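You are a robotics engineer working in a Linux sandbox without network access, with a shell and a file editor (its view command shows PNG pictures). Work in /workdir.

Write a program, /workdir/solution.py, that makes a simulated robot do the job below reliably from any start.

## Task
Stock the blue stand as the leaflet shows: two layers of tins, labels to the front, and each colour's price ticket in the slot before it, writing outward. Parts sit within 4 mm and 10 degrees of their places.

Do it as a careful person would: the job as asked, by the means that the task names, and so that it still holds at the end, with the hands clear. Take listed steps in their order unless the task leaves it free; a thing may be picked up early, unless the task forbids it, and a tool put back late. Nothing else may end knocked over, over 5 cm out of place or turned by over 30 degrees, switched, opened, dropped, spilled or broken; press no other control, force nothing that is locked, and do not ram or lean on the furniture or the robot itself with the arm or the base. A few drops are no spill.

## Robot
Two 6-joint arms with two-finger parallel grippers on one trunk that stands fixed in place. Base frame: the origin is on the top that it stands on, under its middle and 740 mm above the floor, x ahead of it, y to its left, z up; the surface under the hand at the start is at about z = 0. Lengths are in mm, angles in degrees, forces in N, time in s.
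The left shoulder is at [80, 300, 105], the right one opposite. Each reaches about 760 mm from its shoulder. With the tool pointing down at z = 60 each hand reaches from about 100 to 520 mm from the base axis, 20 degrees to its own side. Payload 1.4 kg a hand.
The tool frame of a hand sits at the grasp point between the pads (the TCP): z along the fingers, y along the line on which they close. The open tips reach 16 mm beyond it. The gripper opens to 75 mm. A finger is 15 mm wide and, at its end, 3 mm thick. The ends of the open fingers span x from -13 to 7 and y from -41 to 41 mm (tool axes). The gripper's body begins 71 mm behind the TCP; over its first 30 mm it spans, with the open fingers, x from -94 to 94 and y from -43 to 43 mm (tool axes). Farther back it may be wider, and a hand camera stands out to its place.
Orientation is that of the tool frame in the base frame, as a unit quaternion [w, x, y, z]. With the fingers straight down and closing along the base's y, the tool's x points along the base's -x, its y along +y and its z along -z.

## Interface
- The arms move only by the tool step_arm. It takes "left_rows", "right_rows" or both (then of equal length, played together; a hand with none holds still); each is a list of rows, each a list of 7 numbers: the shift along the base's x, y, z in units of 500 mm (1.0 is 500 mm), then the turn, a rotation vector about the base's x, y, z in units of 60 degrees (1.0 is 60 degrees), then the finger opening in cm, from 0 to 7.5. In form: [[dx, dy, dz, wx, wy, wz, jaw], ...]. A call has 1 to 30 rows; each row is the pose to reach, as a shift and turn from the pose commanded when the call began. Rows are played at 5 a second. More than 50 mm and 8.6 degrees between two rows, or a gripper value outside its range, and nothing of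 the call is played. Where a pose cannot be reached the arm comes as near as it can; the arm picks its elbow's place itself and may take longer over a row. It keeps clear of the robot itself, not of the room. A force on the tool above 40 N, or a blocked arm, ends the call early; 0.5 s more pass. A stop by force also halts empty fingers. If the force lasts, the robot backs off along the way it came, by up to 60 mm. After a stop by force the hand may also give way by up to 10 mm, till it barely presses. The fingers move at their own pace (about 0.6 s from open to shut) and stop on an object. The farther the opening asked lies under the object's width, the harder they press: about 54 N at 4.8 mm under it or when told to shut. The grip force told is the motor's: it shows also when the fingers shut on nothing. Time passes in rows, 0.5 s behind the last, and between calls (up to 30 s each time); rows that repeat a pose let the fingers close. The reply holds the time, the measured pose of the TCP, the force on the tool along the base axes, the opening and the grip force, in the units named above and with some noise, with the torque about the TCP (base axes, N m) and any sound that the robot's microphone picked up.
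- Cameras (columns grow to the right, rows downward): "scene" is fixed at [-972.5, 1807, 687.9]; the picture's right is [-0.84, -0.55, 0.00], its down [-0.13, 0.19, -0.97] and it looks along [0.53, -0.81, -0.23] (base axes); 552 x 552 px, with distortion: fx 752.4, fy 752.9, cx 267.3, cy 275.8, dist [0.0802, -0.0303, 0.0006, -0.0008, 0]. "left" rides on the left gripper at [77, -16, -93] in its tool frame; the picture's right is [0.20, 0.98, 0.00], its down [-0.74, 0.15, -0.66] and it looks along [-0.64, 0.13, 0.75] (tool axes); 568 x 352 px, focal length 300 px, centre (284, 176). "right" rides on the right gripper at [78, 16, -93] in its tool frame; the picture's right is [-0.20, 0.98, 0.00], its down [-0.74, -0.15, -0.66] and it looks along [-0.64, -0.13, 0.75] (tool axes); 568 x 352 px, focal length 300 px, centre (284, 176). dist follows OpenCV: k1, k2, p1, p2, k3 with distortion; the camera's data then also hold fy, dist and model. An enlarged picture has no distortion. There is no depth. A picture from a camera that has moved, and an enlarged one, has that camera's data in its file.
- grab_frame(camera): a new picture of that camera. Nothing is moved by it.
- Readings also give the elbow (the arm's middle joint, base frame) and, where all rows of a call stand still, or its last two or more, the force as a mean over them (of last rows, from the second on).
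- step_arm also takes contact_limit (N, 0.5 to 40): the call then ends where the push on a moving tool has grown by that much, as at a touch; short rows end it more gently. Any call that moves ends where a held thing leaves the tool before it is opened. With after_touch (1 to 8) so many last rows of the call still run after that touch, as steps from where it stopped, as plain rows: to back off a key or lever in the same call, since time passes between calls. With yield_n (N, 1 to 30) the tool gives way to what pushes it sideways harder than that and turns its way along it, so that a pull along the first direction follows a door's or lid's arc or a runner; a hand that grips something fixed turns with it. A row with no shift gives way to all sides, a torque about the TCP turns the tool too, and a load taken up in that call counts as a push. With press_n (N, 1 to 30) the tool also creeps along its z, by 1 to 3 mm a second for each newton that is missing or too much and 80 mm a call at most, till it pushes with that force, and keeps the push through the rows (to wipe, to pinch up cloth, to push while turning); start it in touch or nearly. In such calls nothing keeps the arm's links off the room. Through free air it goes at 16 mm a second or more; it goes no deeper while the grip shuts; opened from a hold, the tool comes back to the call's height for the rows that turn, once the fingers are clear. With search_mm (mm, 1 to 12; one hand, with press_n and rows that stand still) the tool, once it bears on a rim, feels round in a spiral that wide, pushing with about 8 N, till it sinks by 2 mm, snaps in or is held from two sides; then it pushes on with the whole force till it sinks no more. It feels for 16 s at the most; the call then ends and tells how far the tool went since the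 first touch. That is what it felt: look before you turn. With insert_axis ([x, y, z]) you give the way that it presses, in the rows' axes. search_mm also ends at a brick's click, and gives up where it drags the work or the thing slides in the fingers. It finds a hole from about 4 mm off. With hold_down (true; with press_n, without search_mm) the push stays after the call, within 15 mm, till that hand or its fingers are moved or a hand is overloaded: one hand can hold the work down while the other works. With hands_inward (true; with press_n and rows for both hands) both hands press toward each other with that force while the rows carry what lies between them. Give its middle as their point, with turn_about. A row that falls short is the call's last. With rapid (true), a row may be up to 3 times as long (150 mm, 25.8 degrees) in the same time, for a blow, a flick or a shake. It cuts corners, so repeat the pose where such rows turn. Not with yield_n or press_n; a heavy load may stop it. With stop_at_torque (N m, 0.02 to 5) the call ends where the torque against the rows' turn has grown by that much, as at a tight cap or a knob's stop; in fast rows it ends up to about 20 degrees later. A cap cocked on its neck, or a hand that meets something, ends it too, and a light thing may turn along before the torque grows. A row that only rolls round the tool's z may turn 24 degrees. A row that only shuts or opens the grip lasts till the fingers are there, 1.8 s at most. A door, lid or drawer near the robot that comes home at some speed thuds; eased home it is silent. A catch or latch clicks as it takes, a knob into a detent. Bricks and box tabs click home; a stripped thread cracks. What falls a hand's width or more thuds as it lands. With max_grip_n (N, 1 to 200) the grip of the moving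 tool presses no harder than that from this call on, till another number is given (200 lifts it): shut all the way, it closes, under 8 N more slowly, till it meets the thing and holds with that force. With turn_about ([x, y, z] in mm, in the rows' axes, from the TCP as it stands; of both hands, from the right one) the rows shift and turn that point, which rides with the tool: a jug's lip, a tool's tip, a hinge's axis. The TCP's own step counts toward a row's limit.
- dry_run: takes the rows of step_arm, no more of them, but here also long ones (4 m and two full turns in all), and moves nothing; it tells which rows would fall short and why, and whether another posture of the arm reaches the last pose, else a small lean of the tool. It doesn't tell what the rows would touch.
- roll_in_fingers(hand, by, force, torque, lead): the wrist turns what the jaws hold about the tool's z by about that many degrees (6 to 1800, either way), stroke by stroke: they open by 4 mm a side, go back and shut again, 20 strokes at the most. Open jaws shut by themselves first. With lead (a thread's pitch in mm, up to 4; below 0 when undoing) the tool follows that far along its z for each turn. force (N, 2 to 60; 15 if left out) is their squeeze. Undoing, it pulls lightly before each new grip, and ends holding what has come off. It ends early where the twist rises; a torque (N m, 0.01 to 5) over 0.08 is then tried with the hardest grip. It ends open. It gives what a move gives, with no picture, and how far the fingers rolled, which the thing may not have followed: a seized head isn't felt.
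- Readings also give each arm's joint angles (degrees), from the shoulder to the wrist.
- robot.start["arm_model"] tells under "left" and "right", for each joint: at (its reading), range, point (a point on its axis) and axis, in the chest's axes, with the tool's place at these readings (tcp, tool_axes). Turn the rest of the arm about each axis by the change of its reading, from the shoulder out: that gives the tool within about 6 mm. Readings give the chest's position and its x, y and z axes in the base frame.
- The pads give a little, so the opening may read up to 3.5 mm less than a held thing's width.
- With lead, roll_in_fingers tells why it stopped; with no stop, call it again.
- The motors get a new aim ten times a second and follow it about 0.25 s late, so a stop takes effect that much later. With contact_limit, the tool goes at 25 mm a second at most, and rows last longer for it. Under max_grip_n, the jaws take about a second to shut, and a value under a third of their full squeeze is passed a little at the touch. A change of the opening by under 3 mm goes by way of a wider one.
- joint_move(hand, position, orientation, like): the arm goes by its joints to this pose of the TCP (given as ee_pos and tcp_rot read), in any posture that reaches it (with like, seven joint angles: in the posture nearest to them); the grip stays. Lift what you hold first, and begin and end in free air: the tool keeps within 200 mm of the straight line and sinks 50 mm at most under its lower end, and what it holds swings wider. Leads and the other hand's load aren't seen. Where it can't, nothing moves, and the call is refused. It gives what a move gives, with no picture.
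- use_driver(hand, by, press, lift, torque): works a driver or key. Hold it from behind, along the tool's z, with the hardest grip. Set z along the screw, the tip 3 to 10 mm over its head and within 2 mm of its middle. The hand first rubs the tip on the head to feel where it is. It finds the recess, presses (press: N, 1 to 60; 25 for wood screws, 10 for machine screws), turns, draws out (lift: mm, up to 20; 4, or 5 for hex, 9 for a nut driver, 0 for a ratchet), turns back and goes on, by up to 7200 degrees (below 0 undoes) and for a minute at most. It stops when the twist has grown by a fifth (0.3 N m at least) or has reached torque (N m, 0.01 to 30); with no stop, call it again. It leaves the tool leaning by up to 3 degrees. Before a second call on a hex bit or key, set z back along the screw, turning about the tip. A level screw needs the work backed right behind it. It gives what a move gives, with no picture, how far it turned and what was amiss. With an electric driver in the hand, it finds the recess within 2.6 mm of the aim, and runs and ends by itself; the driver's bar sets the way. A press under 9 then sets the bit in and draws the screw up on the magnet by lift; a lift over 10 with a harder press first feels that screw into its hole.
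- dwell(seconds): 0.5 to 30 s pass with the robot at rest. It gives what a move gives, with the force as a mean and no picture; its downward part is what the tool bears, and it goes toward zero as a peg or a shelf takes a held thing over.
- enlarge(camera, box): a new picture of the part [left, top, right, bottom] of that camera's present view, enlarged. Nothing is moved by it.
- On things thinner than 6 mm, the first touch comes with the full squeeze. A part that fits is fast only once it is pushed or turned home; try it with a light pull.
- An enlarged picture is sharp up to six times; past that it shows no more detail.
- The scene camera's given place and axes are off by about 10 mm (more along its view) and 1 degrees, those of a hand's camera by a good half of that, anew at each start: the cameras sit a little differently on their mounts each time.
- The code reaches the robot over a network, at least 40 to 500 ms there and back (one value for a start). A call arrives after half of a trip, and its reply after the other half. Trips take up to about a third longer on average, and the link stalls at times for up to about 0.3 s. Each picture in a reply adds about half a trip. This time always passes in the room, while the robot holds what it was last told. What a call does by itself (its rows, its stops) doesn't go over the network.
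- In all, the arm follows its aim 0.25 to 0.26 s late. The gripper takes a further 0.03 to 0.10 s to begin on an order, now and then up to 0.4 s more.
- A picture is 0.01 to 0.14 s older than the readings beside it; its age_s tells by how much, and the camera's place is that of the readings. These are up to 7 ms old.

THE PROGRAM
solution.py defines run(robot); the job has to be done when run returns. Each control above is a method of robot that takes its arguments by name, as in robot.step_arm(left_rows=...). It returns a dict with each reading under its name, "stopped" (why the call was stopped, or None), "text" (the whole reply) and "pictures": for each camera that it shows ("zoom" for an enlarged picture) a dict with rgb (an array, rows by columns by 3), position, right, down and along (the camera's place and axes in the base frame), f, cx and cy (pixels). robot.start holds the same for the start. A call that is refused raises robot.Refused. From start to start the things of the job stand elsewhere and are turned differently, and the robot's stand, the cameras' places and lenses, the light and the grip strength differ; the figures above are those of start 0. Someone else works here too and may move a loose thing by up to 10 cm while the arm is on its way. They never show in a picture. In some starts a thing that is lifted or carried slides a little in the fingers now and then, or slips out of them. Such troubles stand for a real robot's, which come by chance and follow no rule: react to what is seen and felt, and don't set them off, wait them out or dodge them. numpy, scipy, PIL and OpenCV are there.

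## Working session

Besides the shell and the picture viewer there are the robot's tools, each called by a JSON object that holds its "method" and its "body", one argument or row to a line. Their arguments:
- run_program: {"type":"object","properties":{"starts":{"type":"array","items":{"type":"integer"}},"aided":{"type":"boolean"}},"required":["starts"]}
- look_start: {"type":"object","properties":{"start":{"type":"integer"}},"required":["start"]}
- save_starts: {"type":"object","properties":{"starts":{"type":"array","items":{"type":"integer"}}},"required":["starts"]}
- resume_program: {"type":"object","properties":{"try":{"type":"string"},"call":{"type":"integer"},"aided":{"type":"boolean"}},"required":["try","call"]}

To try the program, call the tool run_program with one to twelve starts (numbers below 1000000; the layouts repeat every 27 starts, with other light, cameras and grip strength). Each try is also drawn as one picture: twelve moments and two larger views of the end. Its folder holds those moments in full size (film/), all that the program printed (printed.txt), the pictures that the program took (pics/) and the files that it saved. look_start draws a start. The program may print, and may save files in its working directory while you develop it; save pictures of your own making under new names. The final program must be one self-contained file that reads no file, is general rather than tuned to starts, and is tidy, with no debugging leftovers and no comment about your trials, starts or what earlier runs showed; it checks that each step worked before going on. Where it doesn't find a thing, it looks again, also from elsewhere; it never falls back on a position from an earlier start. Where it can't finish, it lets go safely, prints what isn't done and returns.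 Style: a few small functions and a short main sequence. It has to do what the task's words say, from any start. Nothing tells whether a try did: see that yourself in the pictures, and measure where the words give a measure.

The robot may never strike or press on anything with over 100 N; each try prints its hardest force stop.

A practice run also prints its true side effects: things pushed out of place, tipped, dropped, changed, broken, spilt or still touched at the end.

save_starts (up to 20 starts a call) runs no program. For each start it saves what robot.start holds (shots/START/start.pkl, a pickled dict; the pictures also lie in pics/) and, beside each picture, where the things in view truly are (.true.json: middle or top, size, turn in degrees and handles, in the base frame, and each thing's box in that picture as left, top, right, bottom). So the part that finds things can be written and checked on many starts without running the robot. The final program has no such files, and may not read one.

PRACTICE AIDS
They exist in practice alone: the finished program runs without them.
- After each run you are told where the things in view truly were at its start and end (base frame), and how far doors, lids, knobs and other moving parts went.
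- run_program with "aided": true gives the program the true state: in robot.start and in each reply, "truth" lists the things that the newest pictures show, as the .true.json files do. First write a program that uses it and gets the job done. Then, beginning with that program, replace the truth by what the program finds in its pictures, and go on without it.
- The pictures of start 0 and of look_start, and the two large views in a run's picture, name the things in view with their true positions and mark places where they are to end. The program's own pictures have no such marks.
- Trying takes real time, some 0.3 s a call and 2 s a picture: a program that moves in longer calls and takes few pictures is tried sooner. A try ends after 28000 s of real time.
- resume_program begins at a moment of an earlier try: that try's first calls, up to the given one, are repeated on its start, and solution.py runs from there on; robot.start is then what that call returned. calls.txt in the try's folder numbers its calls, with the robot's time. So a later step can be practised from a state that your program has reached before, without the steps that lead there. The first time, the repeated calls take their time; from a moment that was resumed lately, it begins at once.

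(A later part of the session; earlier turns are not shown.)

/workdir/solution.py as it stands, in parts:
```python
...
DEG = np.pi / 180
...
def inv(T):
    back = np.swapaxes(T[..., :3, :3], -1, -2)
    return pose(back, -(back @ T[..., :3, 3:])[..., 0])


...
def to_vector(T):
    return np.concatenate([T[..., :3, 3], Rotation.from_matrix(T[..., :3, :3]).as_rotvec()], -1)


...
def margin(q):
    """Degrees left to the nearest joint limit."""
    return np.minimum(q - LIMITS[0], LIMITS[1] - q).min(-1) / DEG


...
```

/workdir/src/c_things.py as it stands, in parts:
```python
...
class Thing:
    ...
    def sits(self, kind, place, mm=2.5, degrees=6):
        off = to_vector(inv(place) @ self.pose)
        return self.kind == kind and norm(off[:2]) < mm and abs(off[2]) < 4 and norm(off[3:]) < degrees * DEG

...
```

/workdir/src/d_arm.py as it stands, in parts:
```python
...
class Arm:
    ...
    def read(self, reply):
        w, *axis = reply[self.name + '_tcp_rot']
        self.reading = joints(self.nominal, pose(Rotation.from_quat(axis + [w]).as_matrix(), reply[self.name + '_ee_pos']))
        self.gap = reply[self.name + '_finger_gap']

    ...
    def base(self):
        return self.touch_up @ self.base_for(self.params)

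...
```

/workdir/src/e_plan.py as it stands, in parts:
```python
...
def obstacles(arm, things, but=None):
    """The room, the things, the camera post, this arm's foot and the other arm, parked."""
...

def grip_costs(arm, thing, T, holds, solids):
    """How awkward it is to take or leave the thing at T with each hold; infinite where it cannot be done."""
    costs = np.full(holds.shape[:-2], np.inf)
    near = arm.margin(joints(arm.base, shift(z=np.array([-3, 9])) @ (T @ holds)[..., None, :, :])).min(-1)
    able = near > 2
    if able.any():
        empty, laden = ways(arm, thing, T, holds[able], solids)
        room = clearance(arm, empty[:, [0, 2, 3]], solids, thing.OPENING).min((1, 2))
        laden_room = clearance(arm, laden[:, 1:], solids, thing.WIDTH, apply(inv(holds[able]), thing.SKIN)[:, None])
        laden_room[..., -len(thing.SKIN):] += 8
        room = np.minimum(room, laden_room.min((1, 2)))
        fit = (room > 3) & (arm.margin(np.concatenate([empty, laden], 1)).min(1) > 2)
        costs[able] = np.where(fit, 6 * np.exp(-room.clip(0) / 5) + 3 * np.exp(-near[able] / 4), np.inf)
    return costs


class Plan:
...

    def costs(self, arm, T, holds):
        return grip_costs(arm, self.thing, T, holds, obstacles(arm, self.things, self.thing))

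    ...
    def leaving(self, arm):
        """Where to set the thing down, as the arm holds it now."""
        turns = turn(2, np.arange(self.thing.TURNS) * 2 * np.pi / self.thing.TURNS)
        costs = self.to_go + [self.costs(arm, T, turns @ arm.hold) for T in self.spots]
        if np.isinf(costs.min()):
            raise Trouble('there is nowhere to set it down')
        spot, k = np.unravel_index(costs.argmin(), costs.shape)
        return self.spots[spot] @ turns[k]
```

```bash
cd /workdir; export OMP_NUM_THREADS=1; python3 - <<'E'
s=open('src/e_plan.py').read()
s=s.replace("def grip_costs(arm, thing, T, holds, solids):","def grip_costs(arm, thing, T, holds, solids, spare):").replace("able = near > 2","able = near > spare / 2")
s=s.replace("fit = (room > 3) & (arm.margin(np.concatenate([empty, laden], 1)).min(1) > 2)","fit = (room > spare) & (arm.margin(np.concatenate([empty, laden], 1)).min(1) > spare / 2)")
s=s.replace("def costs(self, arm, T, holds):","def costs(self, arm, T, holds, spare=4):").replace("obstacles(arm, self.things, self.thing))","obstacles(arm, self.things, self.thing), spare)").replace("turns @ arm.hold) for","turns @ arm.hold, 1) for")
open('src/e_plan.py','w').write(s)
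E
cat > dev/hooks.py <<'E'


# ---- development hooks
import pickle, time, traceback
np.set_printoptions(precision=1, suppress=True, linewidth=200)
LOG, NOW = [], dict(t=0, n=0, truth=None, job=None, age=0)
class Spy:
    def __init__(s, robot): s.r, s.start, s.Refused = robot, robot.start, robot.Refused
    def __getattr__(s, name):
        def call(**k):
            NOW['n'] += 1; o = getattr(s.r, name)(**k); NOW['t'] = o.get('t', NOW['t'])
            if name == 'grab_frame':
                t = o.get('truth'); NOW['truth'] = t['things'] if isinstance(t, dict) else t
            else: NOW['o'] = {a: b for a, b in o.items() if a not in ('pictures', 'truth')}
            if o.get('stopped'): say('STOP', o['stopped'])
            return o
        return call
def say(*a): print('%4d %3d' % (NOW['t'], NOW['n']), *a, flush=True)
def brief(T): return '(%.1f %.1f %.1f y%.1f t%.1f)' % (*T[:3, 3], yaw(T) / DEG, np.arccos(min(T[2, 2], 1)) / DEG)
def wrap(cls, name):
    def deco(g):
        f = getattr(cls, name); setattr(cls, name, lambda *a, **k: g(f, *a, **k))
    return deco
@wrap(Job, '__init__')
def _(f, s, robot): f(s, robot); NOW['job'] = s
@wrap(Arm, 'snap')
def _(f, s, things):
    n = len(s.sights); p = f(s, things); p.n = NOW['n']
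    LOG.append(dict(e='snap', n=NOW['n'], t=NOW['t'], arm=s.name, reading=s.reading, params=s.params, camera=p.camera, tool=s.tool, mount=s.mount, seat=s.seat, gap=s.gap, sight=s.sights[-1] if len(s.sights) > n else None,
                    touch=s.touch_up, held=s.held and s.held.kind, hold=s.hold, truth=NOW['truth'], things=[(type(t).__name__, t.kind, t.pose) for t in things]))
    return p
@wrap(Arm, 'play')
def _(f, s, aims, **k):
    before = s.reading, s.aim
    try: f(s, aims, **k)
    finally: LOG.append(dict(e='play', n=NOW['n'], arm=s.name, before=before, aims=aims, reading=s.reading, load=s.load, o=NOW.get('o'), tool=s.tool))
@wrap(Thing, 'fit')
def _(f, s, picture, prior, cov, bl):
    r = f(s, picture, prior, cov, bl)
    LOG.append(dict(e='fit', n=picture.n, shape=type(s).__name__, kind=s.kind, prior=prior, pose=s.pose, ok=r, q=s.quality, held=any(a.held is s for a in NOW['job'].arms), cov=cov))
    return r
@wrap(Job, 'take')
def _(f, s, arm, thing, hold):
    b = thing.pose; r = f(s, arm, thing, hold)
    say('take', arm.name[0], type(thing).__name__, COLOURS[thing.kind], brief(b), 'tilt %.0f' % (np.arcsin(-hold[2, 0]) / DEG), r, 'gap', arm.gap); return r
@wrap(Job, 'check_hold')
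def _(f, s, arm):
    b = arm.hold; r = f(s, arm); say('   hold', to_vector(inv(b) @ arm.hold @ np.eye(4))[:0], to_vector(b @ inv(arm.hold)) / np.repeat([1, DEG], 3), np.round(arm.held.quality, 2), 'touch', (arm.tool - inv(arm.touch_up) @ arm.tool)[:3, 3]); return r
@wrap(Job, 'leave')
def _(f, s, arm, plan):
    t = arm.held; r = f(s, arm, plan); say('   left at', brief(t.pose), np.round(t.quality, 2), 'OK' if t.sits(t.kind, plan.spots[0]) else 'not home', '' if t in s.things else 'LOST'); return r
@wrap(Job, 'survey')
def _(f, s, arm, *a, **k):
    r = f(s, arm, *a, **k); say('survey', arm.name, len(arm.sights), 'sights', [len(s.all(Tin, k)) for k in range(4)], arm.base[:3, 3], arm.params[7:12] / DEG, arm.params[12:15]); return r
_run = run
def run(robot):
    try: _run(Spy(robot))
    except Exception: traceback.print_exc(limit=-4); print(traceback.format_exc(limit=-4)[-900:])
    say('cpu %.0f' % time.process_time()); pickle.dump(LOG, open('log.pkl', 'wb'))
E
cat > dev/mk.sh <<'E'
cd /workdir; cat src/[a-z]_*.py > solution.py; [ "$1" = final ] || cat dev/hooks.py >> solution.py; python3 -m py_compile solution.py; rm -rf __pycache__; wc -l solution.py
E
sh dev/mk.sh
```

```text
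1039 solution.py
```

{"method": "run_program", "body": {
  "starts": [0,2,3,14],
  "aided": true
}}

```text
start 0: the program ran to its end; ended at 9 s after 4 calls; force stops 0; side effects: none; picture: runs/011_start0/film.png
truly, at the start (base frame, mm): sardine tin middle [209.0, -417.0, 48.0], turned -124.0 degrees; sardine tin middle [226.0, 406.0, 48.0], turned -68.0 degrees; sardine tin middle [359.0, -499.0, 48.0], turned -111.0 degrees; sardine tin middle [368.0, 318.0, 48.0], turned -32.0 degrees; price ticket middle [156.0, -61.0, 29.0], turned -72.0 degrees; chili sardine tin middle [285.0, -374.0, 48.0], turned -112.0 degrees; chili sardine tin middle [210.0, -334.0, 48.0], turned -117.0 degrees; chili sardine tin middle [285.0, -458.0, 48.0], turned -20.0 degrees; chili sardine tin middle [220.0, 241.0, 48.0], turned -45.0 degrees; price ticket middle [94.0, 128.0, 29.0], turned -72.0 degrees; corned beef tin middle [368.0, 235.0, 48.0], turned -151.0 degrees; corned beef tin middle [293.0, 279.0, 48.0], turned -100.0 degrees; corned beef tin middle [375.0, 400.0, 48.0], turned -86.0 degrees; price ticket middle [188.0, -156.0, 29.0], turned -72.0 degrees; meat loaf tin middle [357.0, -331.0, 48.0], turned -56.0 degrees; meat loaf tin middle [299.0, 362.0, 48.0], turned -107.0 degrees
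truly, at the end (base frame, mm): sardine tin middle [209.0, -417.0, 48.0], turned -124.0 degrees; sardine tin middle [226.0, 406.0, 48.0], turned -68.0 degrees; sardine tin middle [359.0, -499.0, 48.0], turned -111.0 degrees; sardine tin middle [368.0, 318.0, 48.0], turned -32.0 degrees; price ticket middle [156.0, -61.0, 29.0], turned -72.0 degrees; chili sardine tin middle [285.0, -374.0, 48.0], turned -112.0 degrees; chili sardine tin middle [210.0, -334.0, 48.0], turned -117.0 degrees; chili sardine tin middle [220.0, 241.0, 48.0], turned -45.0 degrees; price ticket middle [94.0, 128.0, 29.0], turned -72.0 degrees; corned beef tin middle [368.0, 235.0, 48.0], turned -151.0 degrees; corned beef tin middle [293.0, 279.0, 48.0], turned -100.0 degrees; corned beef tin middle [375.0, 400.0, 48.0], turned -86.0 degrees; price ticket middle [188.0, -156.0, 29.0], turned -72.0 degrees; meat loaf tin middle [357.0, -331.0, 48.0], turned -56.0 degrees; meat loaf tin middle [299.0, 362.0, 48.0], turned -107.0 degrees; meat loaf tin middle [222.0, 325.0, 48.0], turned -77.0 degrees
Traceback (most recent call last):
  File "solution.py", line 1002, in <lambda>
    f = getattr(cls, name); setattr(cls, name, lambda *a, **k: g(f, *a, **k))
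                                                               ~^^^^^^^^^^^^
  File "solution.py", line 1034, in _
    r = f(s, arm, *a, **k); say('survey', arm.name, len(arm.sights), 'sights', [len(s.all(Tin, k)) for k in range(4)], arm.base[:3, 3], arm.params[7:12] / DEG, arm.params[12:15]); return r
  File "solution.py", line 876, in survey
    angles, seen = best_view(arm, targets, weights, self.things, taken, far)
                   ~~~~~~~~~^^^^^^^^^^^^^^^^^^^^^^^^^^^^^^^^^^^^^^^^^^^^^^^^
  File "solution.py", line 773, in best_view
    seen &= arm.picture.inside(arm.picture.pixels(points), 30)
            ^^^^^^^^^^^^^^^^^^
AttributeError: 'NoneType' object has no attribute 'inside'
Traceback (most recent call last):
  File "solution.py", line 1002, in <lambda>
    f = getattr(cls, name); setattr(cls, name, lambda *a, **k: g(f, *a, **k))
                                                               ~^^^^^^^^^^^^
  File "solution.py", line 1034, in _
    r = f(s, arm, *a, **k); say('survey', arm.name, len(arm.sights), 'sights', [len(s.all(Tin, k)) for k in range(4)], arm.base[:3, 3], arm.params[7:12] / DEG, arm.params[12:15]); return r
  File "solution.py", line 876, in survey
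    angles, seen = best_view(arm, targets, weights, self.things, taken, far)
                   ~~~~~~~~~^^^^^^^^^^^^^^^^^^^^^^^^^^^^^^^^^^^^^^^^^^^^^^^^
  File "solution.py", line 773, in best_view
    seen &= arm.picture.inside(arm.picture.pixels(points), 30)
            ^^^^^^^^^^^^^^^^^^
AttributeError: 'NoneType' object has no attribute 'inside'

   9   4 cpu 2

start 2: the program ran to its end; ended at 10 s after 4 calls; force stops 0; side effects: none; picture: runs/011_start2/film.png
truly, at the start (base frame, mm): sardine tin middle [213.0, -512.0, 48.0], turned -129.0 degrees; sardine tin middle [240.0, 303.0, 48.0], turned -70.0 degrees; sardine tin middle [355.0, -607.0, 48.0], turned -116.0 degrees; sardine tin middle [380.0, 211.0, 48.0], turned -33.0 degrees; price ticket middle [168.0, -204.0, 29.0], turned -99.0 degrees; chili sardine tin middle [292.0, -476.0, 48.0], turned -117.0 degrees; chili sardine tin middle [221.0, -429.0, 48.0], turned -122.0 degrees; chili sardine tin middle [285.0, -559.0, 48.0], turned -25.0 degrees; chili sardine tin middle [228.0, 138.0, 48.0], turned -47.0 degrees; price ticket middle [201.0, -8.0, 29.0], turned -99.0 degrees; corned beef tin middle [377.0, 127.0, 48.0], turned -153.0 degrees; corned beef tin middle [207.0, -594.0, 48.0], turned -115.0 degrees; corned beef tin middle [303.0, 174.0, 48.0], turned -102.0 degrees; corned beef tin middle [388.0, 293.0, 48.0], turned -88.0 degrees; price ticket middle [152.0, -303.0, 29.0], turned -99.0 degrees; meat loaf tin middle [368.0, -439.0, 48.0], turned -61.0 degrees
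truly, at the end (base frame, mm): sardine tin middle [213.0, -512.0, 48.0], turned -129.0 degrees; sardine tin middle [240.0, 303.0, 48.0], turned -70.0 degrees; sardine tin middle [355.0, -607.0, 48.0], turned -116.0 degrees; sardine tin middle [380.0, 211.0, 48.0], turned -33.0 degrees; price ticket middle [168.0, -204.0, 29.0], turned -99.0 degrees; chili sardine tin middle [292.0, -476.0, 48.0], turned -117.0 degrees; chili sardine tin middle [221.0, -429.0, 48.0], turned -122.0 degrees; chili sardine tin middle [285.0, -559.0, 48.0], turned -25.0 degrees; chili sardine tin middle [228.0, 138.0, 48.0], turned -47.0 degrees; price ticket middle [201.0, -8.0, 29.0], turned -99.0 degrees; corned beef tin middle [377.0, 127.0, 48.0], turned -153.0 degrees; corned beef tin middle [207.0, -594.0, 48.0], turned -115.0 degrees; corned beef tin middle [303.0, 174.0, 48.0], turned -102.0 degrees; corned beef tin middle [388.0, 293.0, 48.0], turned -88.0 degrees; price ticket middle [152.0, -303.0, 29.0], turned -99.0 degrees; meat loaf tin middle [368.0, -439.0, 48.0], turned -61.0 degrees
Traceback (most recent call last):
  File "solution.py", line 1002, in <lambda>
    f = getattr(cls, name); setattr(cls, name, lambda *a, **k: g(f, *a, **k))
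                                                               ~^^^^^^^^^^^^
  File "solution.py", line 1034, in _
    r = f(s, arm, *a, **k); say('survey', arm.name, len(arm.sights), 'sights', [len(s.all(Tin, k)) for k in range(4)], arm.base[:3, 3], arm.params[7:12] / DEG, arm.params[12:15]); return r
  File "solution.py", line 876, in survey
    angles, seen = best_view(arm, targets, weights, self.things, taken, far)
                   ~~~~~~~~~^^^^^^^^^^^^^^^^^^^^^^^^^^^^^^^^^^^^^^^^^^^^^^^^
  File "solution.py", line 773, in best_view
    seen &= arm.picture.inside(arm.picture.pixels(points), 30)
            ^^^^^^^^^^^^^^^^^^
AttributeError: 'NoneType' object has no attribute 'inside'
Traceback (most recent call last):
  File "solution.py", line 1002, in <lambda>
    f = getattr(cls, name); setattr(cls, name, lambda *a, **k: g(f, *a, **k))
                                                               ~^^^^^^^^^^^^
  File "solution.py", line 1034, in _
    r = f(s, arm, *a, **k); say('survey', arm.name, len(arm.sights), 'sights', [len(s.all(Tin, k)) for k in range(4)], arm.base[:3, 3], arm.params[7:12] / DEG, arm.params[12:15]); return r
  File "solution.py", line 876, in survey
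    angles, seen = best_view(arm, targets, weights, self.things, taken, far)
                   ~~~~~~~~~^^^^^^^^^^^^^^^^^^^^^^^^^^^^^^^^^^^^^^^^^^^^^^^^
  File "solution.py", line 773, in best_view
    seen &= arm.picture.inside(arm.picture.pixels(points), 30)
            ^^^^^^^^^^^^^^^^^^
AttributeError: 'NoneType' object has no attribute 'inside'

   9   4 cpu 2

start 3: the program ran to its end; ended at 10 s after 4 calls; force stops 0; side effects: none; picture: runs/011_start3/film.png
truly, at the start (base frame, mm): sardine tin middle [226.0, -320.0, 48.0], turned -125.0 degrees; sardine tin middle [265.0, 495.0, 48.0], turned -62.0 degrees; sardine tin middle [374.0, -404.0, 48.0], turned -112.0 degrees; sardine tin middle [416.0, 423.0, 48.0], turned -25.0 degrees; price ticket middle [131.0, -1.0, 29.0], turned -107.0 degrees; chili sardine tin middle [302.0, -278.0, 48.0], turned -113.0 degrees; chili sardine tin middle [228.0, -237.0, 48.0], turned -118.0 degrees; chili sardine tin middle [301.0, -362.0, 48.0], turned -21.0 degrees; chili sardine tin middle [276.0, 330.0, 48.0], turned -39.0 degrees; price ticket middle [190.0, 190.0, 29.0], turned -107.0 degrees; corned beef tin middle [424.0, 340.0, 48.0], turned -145.0 degrees; corned beef tin middle [226.0, -402.0, 48.0], turned -111.0 degrees; corned beef tin middle [345.0, 376.0, 48.0], turned -94.0 degrees; corned beef tin middle [413.0, 505.0, 48.0], turned -80.0 degrees; price ticket middle [102.0, -96.0, 29.0], turned -107.0 degrees; meat loaf tin middle [376.0, -236.0, 48.0], turned -57.0 degrees
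truly, at the end (base frame, mm): sardine tin middle [226.0, -320.0, 48.0], turned -125.0 degrees; sardine tin middle [265.0, 495.0, 48.0], turned -62.0 degrees; sardine tin middle [374.0, -404.0, 48.0], turned -112.0 degrees; sardine tin middle [416.0, 423.0, 48.0], turned -25.0 degrees; price ticket middle [131.0, -1.0, 29.0], turned -107.0 degrees; chili sardine tin middle [228.0, -237.0, 48.0], turned -118.0 degrees; chili sardine tin middle [301.0, -362.0, 48.0], turned -21.0 degrees; chili sardine tin middle [276.0, 330.0, 48.0], turned -39.0 degrees; corned beef tin middle [424.0, 340.0, 48.0], turned -145.0 degrees; corned beef tin middle [226.0, -402.0, 48.0], turned -111.0 degrees; corned beef tin middle [345.0, 376.0, 48.0], turned -94.0 degrees; corned beef tin middle [413.0, 505.0, 48.0], turned -80.0 degrees; price ticket middle [102.0, -96.0, 29.0], turned -107.0 degrees; meat loaf tin middle [342.0, 459.0, 48.0], turned -101.0 degrees; meat loaf tin middle [270.0, 414.0, 48.0], turned -71.0 degrees; cardboard tray middle [301.0, -319.0, 11.0], turned -91.0 degrees
Traceback (most recent call last):
  File "solution.py", line 1002, in <lambda>
    f = getattr(cls, name); setattr(cls, name, lambda *a, **k: g(f, *a, **k))
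                                                               ~^^^^^^^^^^^^
  File "solution.py", line 1034, in _
    r = f(s, arm, *a, **k); say('survey', arm.name, len(arm.sights), 'sights', [len(s.all(Tin, k)) for k in range(4)], arm.base[:3, 3], arm.params[7:12] / DEG, arm.params[12:15]); return r
  File "solution.py", line 876, in survey
    angles, seen = best_view(arm, targets, weights, self.things, taken, far)
                   ~~~~~~~~~^^^^^^^^^^^^^^^^^^^^^^^^^^^^^^^^^^^^^^^^^^^^^^^^
  File "solution.py", line 773, in best_view
    seen &= arm.picture.inside(arm.picture.pixels(points), 30)
            ^^^^^^^^^^^^^^^^^^
AttributeError: 'NoneType' object has no attribute 'inside'
Traceback (most recent call last):
  File "solution.py", line 1002, in <lambda>
    f = getattr(cls, name); setattr(cls, name, lambda *a, **k: g(f, *a, **k))
                                                               ~^^^^^^^^^^^^
  File "solution.py", line 1034, in _
    r = f(s, arm, *a, **k); say('survey', arm.name, len(arm.sights), 'sights', [len(s.all(Tin, k)) for k in range(4)], arm.base[:3, 3], arm.params[7:12] / DEG, arm.params[12:15]); return r
  File "solution.py", line 876, in survey
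    angles, seen = best_view(arm, targets, weights, self.things, taken, far)
                   ~~~~~~~~~^^^^^^^^^^^^^^^^^^^^^^^^^^^^^^^^^^^^^^^^^^^^^^^^
  File "solution.py", line 773, in best_view
    seen &= arm.picture.inside(arm.picture.pixels(points), 30)
            ^^^^^^^^^^^^^^^^^^
AttributeError: 'NoneType' object has no attribute 'inside'

  10   4 cpu 2

start 14: the program ran to its end; ended at 9 s after 4 calls; force stops 0; side effects: none; picture: runs/011_start14/film.png
truly, at the start (base frame, mm): sardine tin middle [186.0, -405.0, 48.0], turned -132.0 degrees; sardine tin middle [343.0, 399.0, 48.0], turned -68.0 degrees; sardine tin middle [324.0, -505.0, 48.0], turned -118.0 degrees; sardine tin middle [486.0, 312.0, 48.0], turned -31.0 degrees; price ticket middle [175.0, -107.0, 29.0], turned -93.0 degrees; chili sardine tin middle [266.0, -372.0, 48.0], turned -119.0 degrees; chili sardine tin middle [197.0, -322.0, 48.0], turned -124.0 degrees; chili sardine tin middle [255.0, -455.0, 48.0], turned -27.0 degrees; chili sardine tin middle [337.0, 233.0, 48.0], turned -45.0 degrees; price ticket middle [186.0, 92.0, 29.0], turned -93.0 degrees; corned beef tin middle [486.0, 228.0, 48.0], turned -151.0 degrees; corned beef tin middle [411.0, 272.0, 48.0], turned -99.0 degrees; corned beef tin middle [491.0, 394.0, 48.0], turned -86.0 degrees; price ticket middle [170.0, -207.0, 29.0], turned -93.0 degrees; meat loaf tin middle [343.0, -338.0, 48.0], turned -63.0 degrees; meat loaf tin middle [416.0, 355.0, 48.0], turned -107.0 degrees
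truly, at the end (base frame, mm): sardine tin middle [343.0, 399.0, 48.0], turned -68.0 degrees; sardine tin middle [324.0, -505.0, 48.0], turned -118.0 degrees; sardine tin middle [486.0, 312.0, 48.0], turned -31.0 degrees; chili sardine tin middle [337.0, 233.0, 48.0], turned -45.0 degrees; corned beef tin middle [486.0, 228.0, 48.0], turned -151.0 degrees; corned beef tin middle [411.0, 272.0, 48.0], turned -99.0 degrees; corned beef tin middle [491.0, 394.0, 48.0], turned -86.0 degrees; meat loaf tin middle [416.0, 355.0, 48.0], turned -107.0 degrees; meat loaf tin middle [340.0, 318.0, 48.0], turned -76.0 degrees; meat loaf tin middle [333.0, -422.0, 48.0], turned -46.0 degrees; caddy handle middle [195.0, 515.0, 77.0], turned -90.0 degrees; small vinegar bottle middle [285.0, 500.0, 61.0], turned -11.0 degrees; small cooking oil bottle middle [360.0, 500.0, 61.0], turned -9.0 degrees; cardboard tray middle [413.0, 313.0, 11.0], turned -92.0 degrees; peg block middle [195.0, 515.0, 14.0], turned -90.0 degrees; small fish sauce bottle middle [285.0, 575.0, 61.0], turned 17.0 degrees
Traceback (most recent call last):
  File "solution.py", line 1002, in <lambda>
    f = getattr(cls, name); setattr(cls, name, lambda *a, **k: g(f, *a, **k))
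                                                               ~^^^^^^^^^^^^
  File "solution.py", line 1034, in _
    r = f(s, arm, *a, **k); say('survey', arm.name, len(arm.sights), 'sights', [len(s.all(Tin, k)) for k in range(4)], arm.base[:3, 3], arm.params[7:12] / DEG, arm.params[12:15]); return r
  File "solution.py", line 876, in survey
    angles, seen = best_view(arm, targets, weights, self.things, taken, far)
                   ~~~~~~~~~^^^^^^^^^^^^^^^^^^^^^^^^^^^^^^^^^^^^^^^^^^^^^^^^
  File "solution.py", line 773, in best_view
    seen &= arm.picture.inside(arm.picture.pixels(points), 30)
            ^^^^^^^^^^^^^^^^^^
AttributeError: 'NoneType' object has no attribute 'inside'
Traceback (most recent call last):
  File "solution.py", line 1002, in <lambda>
    f = getattr(cls, name); setattr(cls, name, lambda *a, **k: g(f, *a, **k))
                                                               ~^^^^^^^^^^^^
  File "solution.py", line 1034, in _
    r = f(s, arm, *a, **k); say('survey', arm.name, len(arm.sights), 'sights', [len(s.all(Tin, k)) for k in range(4)], arm.base[:3, 3], arm.params[7:12] / DEG, arm.params[12:15]); return r
  File "solution.py", line 876, in survey
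    angles, seen = best_view(arm, targets, weights, self.things, taken, far)
                   ~~~~~~~~~^^^^^^^^^^^^^^^^^^^^^^^^^^^^^^^^^^^^^^^^^^^^^^^^
  File "solution.py", line 773, in best_view
    seen &= arm.picture.inside(arm.picture.pixels(points), 30)
            ^^^^^^^^^^^^^^^^^^
AttributeError: 'NoneType' object has no attribute 'inside'

   9   4 cpu 2
```

```bash
cd /workdir; ls; wc -l src/*.py dev/*.py; cat src/a_geom.py src/b_vision.py
```

```text
dev
pics
runs
shots
solution.py
src
start0
    97 src/a_geom.py
   241 src/b_vision.py
   171 src/c_things.py
   191 src/d_arm.py
   139 src/e_plan.py
   141 src/f_job.py
    32 dev/arm0.py
   190 dev/b_vision_old.py
    45 dev/ba.py
    51 dev/ba2.py
    20 dev/cal.py
    19 dev/e1.py
    22 dev/e2.py
    34 dev/e3.py
    40 dev/e4.py
    80 dev/e5.py
    25 dev/e6.py
    43 dev/fake.py
     7 dev/fr.py
    59 dev/hooks.py
    52 dev/kin.py
    14 dev/lay.py
    24 dev/lib.py
    14 dev/mont.py
    15 dev/reach.py
    10 dev/reach2.py
    10 dev/t1.py
     9 dev/t2.py
    11 dev/t3.py
    33 dev/t4.py
    42 dev/t5.py
    28 dev/t6.py
    26 dev/t7.py
    30 dev/t8.py
    20 dev/t9.py
    17 dev/tile.py
    28 dev/tinm.py
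    15 dev/u1.py
    12 dev/u2.py
    10 dev/u3.py
    14 dev/u4.py
    25 dev/u5.py
    17 dev/u6.py
    16 dev/u7.py
    18 dev/u8.py
    16 dev/u9.py
    23 dev/util.py
     3 dev/v1.py
   114 dev/vis0.py
  2313 total
"""Stock the blue stand: two layers of tins, labels to the front, then the four price tickets."""
import cv2
import numpy as np
from scipy.ndimage import gaussian_filter1d, maximum_filter
from scipy.signal import fftconvolve
from scipy.spatial import ConvexHull
from scipy.spatial.transform import Rotation

DEG = np.pi / 180
RNG = np.random.default_rng(0)


# ---------------------------------------------------------------- poses (4 x 4 matrices, also stacked)

def pose(rotation, position):
    T = np.zeros(np.broadcast_shapes(np.shape(rotation)[:-2], np.shape(position)[:-1]) + (4, 4))
    T[..., :3, :3], T[..., :3, 3], T[..., 3, 3] = rotation, position, 1
    return T


def shift(x=0, y=0, z=0):
    return pose(np.eye(3), np.stack(np.broadcast_arrays(x, y, z), -1))


def turn(axis, angle):
    i, j = (axis + 1) % 3, (axis + 2) % 3
    T = np.tile(np.eye(4), np.shape(angle) + (1, 1))
    T[..., i, i] = T[..., j, j] = np.cos(angle)
    T[..., j, i] = np.sin(angle)
    T[..., i, j] = -T[..., j, i]
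    return T


def inv(T):
    back = np.swapaxes(T[..., :3, :3], -1, -2)
    return pose(back, -(back @ T[..., :3, 3:])[..., 0])


def apply(T, points):
    return np.asarray(points) @ np.swapaxes(T[..., :3, :3], -1, -2) + T[..., None, :3, 3]


def from_vector(v):
    """Pose from a shift and a rotation vector."""
    v = np.array(v, float)
    return pose(Rotation.from_rotvec(v[..., 3:]).as_matrix(), v[..., :3])


def to_vector(T):
    return np.concatenate([T[..., :3, 3], Rotation.from_matrix(T[..., :3, :3]).as_rotvec()], -1)


def norm(v):
    return np.linalg.norm(v, axis=-1)


def grid(*axes):
    return np.stack(np.meshgrid(*axes, indexing='ij'), -1).reshape(-1, len(axes)).astype(float)


# ---------------------------------------------------------------- kinematics

UPPER, FORE, WRIST, TCP = 264.0, 252.2, 74.0, shift(44, 0, 166.3)
CHAIN = [(shift(), 2), (shift(20), 1), (shift(z=UPPER), 1), (shift(z=FORE), 1), (shift(z=WRIST), 0), (shift(), 2)]
LIMITS = np.array([[-140, -80, 5, -74, -75, -118], [140, 110, 155, 101.7, 75, 118]]) * DEG


def links(base, q):
    """The frames of the six joints and, last, of the tool."""
    frames = [base]
    for i, (offset, axis) in enumerate(CHAIN):
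        frames.append(frames[-1] @ offset @ turn(axis, q[..., i]))
    return frames[1:] + [frames[-1] @ TCP]


def joints(base, T):
    """Joint angles for a tool pose; out of reach, the elbow is straight."""
    T = inv(base) @ T @ inv(TCP)
    swing = np.arctan2(T[..., 1, 3], T[..., 0, 3])
    T = turn(2, -swing) @ T
    pitch = np.arctan2(T[..., 0, 2], T[..., 2, 2]) % (2 * np.pi)
    out, up = T[..., 0, 3] - 20 - WRIST * np.sin(pitch), T[..., 2, 3] - WRIST * np.cos(pitch)
    elbow = np.arccos(np.clip((out ** 2 + up ** 2 - UPPER ** 2 - FORE ** 2) / (2 * UPPER * FORE), -1, 1))
    shoulder = np.arctan2(out, up) - np.arctan2(FORE * np.sin(elbow), UPPER + FORE * np.cos(elbow))
    return np.stack([swing, shoulder, elbow, pitch - shoulder - elbow, -np.arcsin(np.clip(T[..., 1, 2], -1, 1)),
                     np.arctan2(T[..., 1, 0], T[..., 1, 1])], -1)


def margin(q):
    """Degrees left to the nearest joint limit."""
    return np.minimum(q - LIMITS[0], LIMITS[1] - q).min(-1) / DEG


def grip(azimuth, tilt):
    """Fingers down, closing level; the camera looks toward azimuth and the fingers lean that way by tilt."""
    return turn(2, azimuth) @ turn(1, np.pi - tilt)



# ---------------------------------------------------------------- solids (convex, as rows of planes)

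def box(low, high):
    return grid(*zip(low, high))


def prism(profile, *ys):
    """The corners at both ends of a profile in x and z."""
    return np.array([[(x, y, z) for x, z in profile] for y in ys], float)


def hull(points):
    return np.unique(ConvexHull(np.reshape(points, (-1, 3))).equations.round(7), axis=0)


def block(low, high):
    return hull(box(low, high))


def placed(T, solids):
    return [solid @ inv(T) for solid in solids]


def distance(solids, points):
    """From each point to the nearest solid; a little short near corners."""
    flat = np.c_[points.reshape(-1, 3), np.ones(points.size // 3)].astype(np.float32)
    solids = [s.astype(np.float32) for s in solids]
    parts = [np.min([(s @ part.T).max(0) for s in solids], 0) for part in np.array_split(flat, len(flat) // 8000 + 1)]
    return np.concatenate(parts).reshape(points.shape[:-1])


def first_hit(solids, rays):
    """How far rays from the origin get, in multiples of their length."""
    nearest = np.full(rays.size // 3, np.inf)
    for s in solids:
        slope = s[:, :3] @ rays.reshape(-1, 3).T + 1e-12
        t = -s[:, 3:] / slope
        enter, leave = np.where(slope < 0, t, 0).max(0), np.where(slope > 0, t, np.inf).min(0)
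        nearest = np.where(enter < leave, np.minimum(enter, nearest), nearest)
    return nearest.reshape(rays.shape[:-1])


def segment(a, b, step):
    """Points along a line and the direction at each, as rows of six."""
    n = int(norm(b - a) / step) + (norm(b - a) > 2)
    return np.array([np.r_[a + (b - a) * (k + .5) / n, (b - a) / norm(b - a)] for k in range(n)]).reshape(-1, 6)


def outline(corners, step):
    return np.vstack([segment(a, b, step) for a, b in zip(corners, np.roll(corners, -1, 0))])


def wires(ends, step):
    """All edges of a prism."""
    return np.vstack([outline(end, step) for end in ends] + [segment(a, b, 1.3 * step) for a, b in zip(*ends)])


def tinted(edges, colour):
    """Edges with the colour weights of the step expected across them (zeros: any step)."""
    return np.c_[edges, np.broadcast_to(colour, (len(edges), 3))]


# ---------------------------------------------------------------- fitting models to pictures

def camera_pose(data):
    return pose(Rotation.from_matrix(np.transpose([data['right'], data['down'], data['along']])).as_matrix(), data['position'])


class Picture:
    """A hand camera's picture, white-balanced on the grey hand. M always is a model's pose in this camera's frame."""

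    def __init__(self, data, camera, hand):
        rgb, self.camera, self.hand = np.array(data['rgb'], np.float32), camera, hand
        self.f, self.centre, self.size = data['f'], np.array([data['cx'], data['cy']]) - .5, np.array(rgb.shape[1::-1])
        spots = grid(*(np.arange(4, n, 8) for n in self.size))
        rgb /= np.median(sample(rgb, spots[np.isfinite(first_hit(hand, self.rays(spots)))]), 0) + 3
        self.rgb = rgb * 170 / np.percentile(rgb[::4, ::4].mean(-1), 90)

    def pixels(self, points):
        return points[..., :2] / np.maximum(points[..., 2:], 1) * self.f + self.centre

    def rays(self, pixels):
        return np.concatenate([(pixels - self.centre) / self.f, np.ones_like(pixels[..., :1])], -1)

    def inside(self, pixels, rim=2):
        return ((pixels >= rim) & (pixels <= self.size - 1 - rim)).all(-1)

    def across(self, M, edges):
        """Where a model's edge points show, and the unit normals there."""
        at = self.pixels(apply(M, edges[:, :3]))
        along = self.pixels(apply(M, edges[:, :3] + .5 * edges[:, 3:6])) - at
        return at, along[:, ::-1] * [1, -1] / (norm(along)[:, None] + 1e-9)

    def unhidden(self, points, solids, rim=0):
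        """Which points (camera frame) show, with that many pixels to spare."""
        at = self.pixels(points)
        shown = self.inside(at) & (points[..., 2] > 20)
        around = at[shown] + rim * np.array([[[1, 0]], [[-1, 0]], [[0, 1]], [[0, -1]]])[:4 if rim else 1]
        shown[shown] = (first_hit(solids, self.rays(around)) > points[shown][:, 2]).all(0)
        return shown


def sample(image, pixels):
    flat = pixels.reshape(-1, pixels.shape[-2], 2).astype(np.float32)
    values = cv2.remap(image, flat, None, cv2.INTER_LINEAR, borderMode=cv2.BORDER_REPLICATE)
    return values.reshape(pixels.shape[:-1] + image.shape[2:])


def spread(*deviations):
    """Covariance of a pose from its deviations: three in mm, three in degrees."""
    return np.diag((np.array(deviations) * np.repeat([1, DEG], 3)) ** 2)


def blur_for(picture, M, covariance, points):
    """By how many pixels the points in view may be off."""
    probes = apply(M @ from_vector(RNG.multivariate_normal(np.zeros(6), covariance, 30)), points)
    seen = picture.inside(picture.pixels(probes.mean(0))) & (probes[..., 2].min(0) > 20)
    return np.median(norm(picture.pixels(probes).std(0))[seen]) if seen.any() else 0


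def search(score, covariance, blurs, count):
    """Cross-entropy search, from coarse to fine, for the move with the best score(moves, blur, mean)."""
    mean, scatter, weight = np.zeros(6), covariance, np.linalg.inv(covariance)
    for k, blur in enumerate(blurs):
        moves = RNG.multivariate_normal(mean, scatter, count if k else 5 * count)
        scores = score(moves, blur, mean) - .003 * (moves @ weight * moves).sum(1)
        best = moves[np.argsort(-scores)[:25]]
        mean, scatter = best.mean(0), 1.3 * np.cov(best.T) + .03 * scatter
    return mean


def strength(steps, weights):
    return np.where(weights.any(-1), (steps * weights).sum(-1), .6 * norm(steps))


def seek(picture, M, edges_at, covariance):
    """Bring a model's edges near to the steps in the picture."""
    def score(moves, blur, mean):
        edges = edges_at(M @ from_vector(mean))[::2]
        if len(edges) < 5:
            return np.zeros(len(moves))
        normal = picture.across(M @ from_vector(mean), edges)[1] * blur
        at, image = picture.pixels(apply(M @ from_vector(moves), edges[:, :3])), cv2.GaussianBlur(picture.rgb, (0, 0), blur)
        return np.tanh(strength(sample(image, at + normal) - sample(image, at - normal), edges[:, 6:]) / 30).mean(-1)
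    doubt = blur_for(picture, M, covariance, edges_at(M)[:, :3])
    return M @ from_vector(search(score, covariance, np.geomspace(np.clip(doubt / 2, 1.5, 7), 1.2, 7), 250))


def find_edges(picture, M, edges, reach):
    """Look along each edge's normal for its step."""
    at, normal = picture.across(M, edges)
    steps = np.arange(-reach - 3, reach + 3.1, .5)
    line = at[:, None] + steps[:, None] * normal[:, None]
    colours = sum(sample(picture.rgb, line + k * normal[:, None, ::-1] * [1, -1]) for k in (-.8, 0, .8)) / 3
    height = strength(2 * gaussian_filter1d(colours, 1.4, axis=1, order=1), edges[:, None, 6:])
    peak = (height > np.roll(height, 1, 1)) & (height >= np.roll(height, -1, 1)) & (height > 3)
    peak &= picture.inside(line, 1) & (abs(steps) <= reach)
    row, k = np.arange(len(at)), (peak * np.minimum(height, 20) * (1 - .5 * abs(steps) / reach)).argmax(1)
    a, b, c = (height[row, k + i] for i in (-1, 0, 1))
    offset = steps[k] + .25 * (a - c) / np.minimum(a - 2 * b + c, -1e-6)
    return peak[row, k], at + normal * offset[:, None], normal


def refine(picture, M, edges_at, prior, covariance, reaches):
    """Fit M to a model's edges. Gives the pose, what the picture tells of it, and which edges fit."""
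    weight = np.linalg.inv(covariance)
    for reach in reaches:
        edges = edges_at(M)
        if len(edges) < 10:
            return M, np.zeros((6, 6)), np.zeros(1, bool)
        found, target, normal = find_edges(picture, M, edges, reach)
        for _ in range(3):
            points = apply(M, edges[:, :3])
            error = ((target - picture.pixels(points)) * normal).sum(1)
            push = np.c_[normal, -(normal * points[:, :2]).sum(1) / points[:, 2]] * picture.f / points[:, 2:] @ M[:3, :3]
            J = np.c_[push, np.cross(edges[:, :3], push)]
            trust = found / (1 + (4 * error / reach) ** 2)
            information = J.T * trust @ J
            gradient = J.T @ (trust * error) - weight @ to_vector(inv(prior) @ M)
            M = M @ from_vector(np.linalg.solve(information + weight, gradient))
    return M, information, found & (abs(error) < .8)


def silhouette(picture, M, solids, edges, colour):
    """Those edges that bound the solids in the picture, with the step expected there."""
    at, normal = picture.across(M, edges)
    hits = first_hit(placed(M, solids), picture.rays(at + np.array([1.5, -1.5, .1, -.1])[:, None, None] * normal))
    depth, clear = apply(M, edges[:, :3])[:, 2], np.isinf(hits)
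    keep = (clear[0] != clear[1]) & (clear[2] | clear[3]) & (abs(hits[:2].min(0) - depth) < .06 * depth)
    return tinted(edges, np.outer(np.where(clear[0], -1, 1), colour))[keep]


# ---------------------------------------------------------------- the stand: its frame is the world's
# The origin lies on the table under the middle of the row, x points to the back and y to the left.

FLOOR, RAIL_TOP, SLOT_X, WALL_Y, PITCH = 18, 20, -72, 224.1, 55.5
SLOT_YS = PITCH * np.array([3, 1, -1, -3])
BLUE, DARK = np.array([-1, 0, 1]), -np.ones(3) / 3
SIDE_WALL = ([(-58.9, 18), (-58.9, 40.2), (20.7, 48.4), (63.6, 48.4), (63.6, 18)],
             [(20.7, 48.4), (50.8, 83), (63.6, 83), (63.6, 48.4)])
BLUE_PARTS = [  # the ticket rail, two guide strips, the cap of the back, the side walls
    prism([(-80.5, 0), (-80.5, RAIL_TOP), (-62.3, RAIL_TOP), (-62.3, 18)], -240, 240),
    prism([(-37.5, 18), (-37.5, 21.1), (-32.6, 21.1), (-30, 18)], -WALL_Y, WALL_Y),
    prism([(38.6, 18), (38.6, 21.4), (33.4, 21.4), (30, 18)], -WALL_Y, WALL_Y),
    prism([(61.1, 85.3), (60.4, 86), (60.4, 96.1), (61.1, 96.8), (74.1, 96.8), (74.8, 96.1), (74.8, 85.3)], -238.8, 238.8),
] + [prism(profile, s * WALL_Y, s * 239.7) for profile in SIDE_WALL for s in (1, -1)]
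BLUE_SOLIDS = [hull(part) for part in BLUE_PARTS]
BLUE_EDGES = np.vstack([wires(part, 6) for part in BLUE_PARTS])
SLOT = np.array([(-2.5, -34.25, 0), (2.5, -34.25, 0), (2.5, 34.25, 0), (-2.5, 34.25, 0)]) + (SLOT_X, 0, RAIL_TOP)
SLOT_EDGES = tinted(np.vstack([segment(SLOT[i - 1], SLOT[i], 2 if i % 2 else 10) + (0, y, 0, 0, 0, 0)
                               for y in SLOT_YS for i in range(4)]), DARK)
STAND_PATCHES = np.vstack(  # points with a weight for being blue
    [np.c_[grid([x], np.linspace(-215, 215, 15), [z]), [w] * 15] for x, z, w in (
        (-78, 20, 2), (-66, 20, 1), (-50, 18, -2), (-35, 21, 1), (-18, 18, -1), (18, 18, -1), (35, 21, 1),
        (50, 18, -1), (68, 98, 2), (-95, 0, -2))]
    + [np.c_[grid(np.linspace(-55, 15, 6), [y, -y], [z]), [w] * 12] for y, z, w in (
        (234, 44, 4), (200, 18, -2), (265, 30, -2))])


def stand_edges(picture, M, blockers):
    slots = SLOT_EDGES[picture.unhidden(apply(M, SLOT_EDGES[:, :3] + [0, 0, 1]), placed(M, BLUE_SOLIDS[3:]))]
    edges = BLUE_EDGES[picture.inside(picture.pixels(apply(M, BLUE_EDGES[:, :3])))]
    edges = np.vstack([silhouette(picture, M, BLUE_SOLIDS, edges, BLUE), slots])
    return edges[picture.unhidden(apply(M, edges[:, :3]), blockers, 4)]


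def fit_stand(picture, covariance, blockers):
    """The stand's pose, from a camera pose that is about as far off as the covariance says."""
    M = prior = inv(picture.camera)
    doubt = blur_for(picture, M, covariance, STAND_PATCHES[:, :3])
    if doubt > 6:
        blueness = picture.rgb @ BLUE / (picture.rgb.sum(-1) + 60)
        blue = np.clip((blueness - np.percentile(blueness, 30) - .09) * 25, 0, 1).astype(np.float32)

        def score(moves, blur, mean):
            at = picture.pixels(apply(prior @ from_vector(moves), STAND_PATCHES[:, :3]))
            return sample(cv2.GaussianBlur(blue, (0, 0), blur), at) * picture.inside(at) @ STAND_PATCHES[:, 3] / 100
        M = M @ from_vector(search(score, covariance, np.geomspace(min(doubt / 3, 9), 1.2, 10), 800))
    return refine(picture, M, lambda M: stand_edges(picture, M, blockers), prior, covariance, (8, 5, 3, 2, 2))
```

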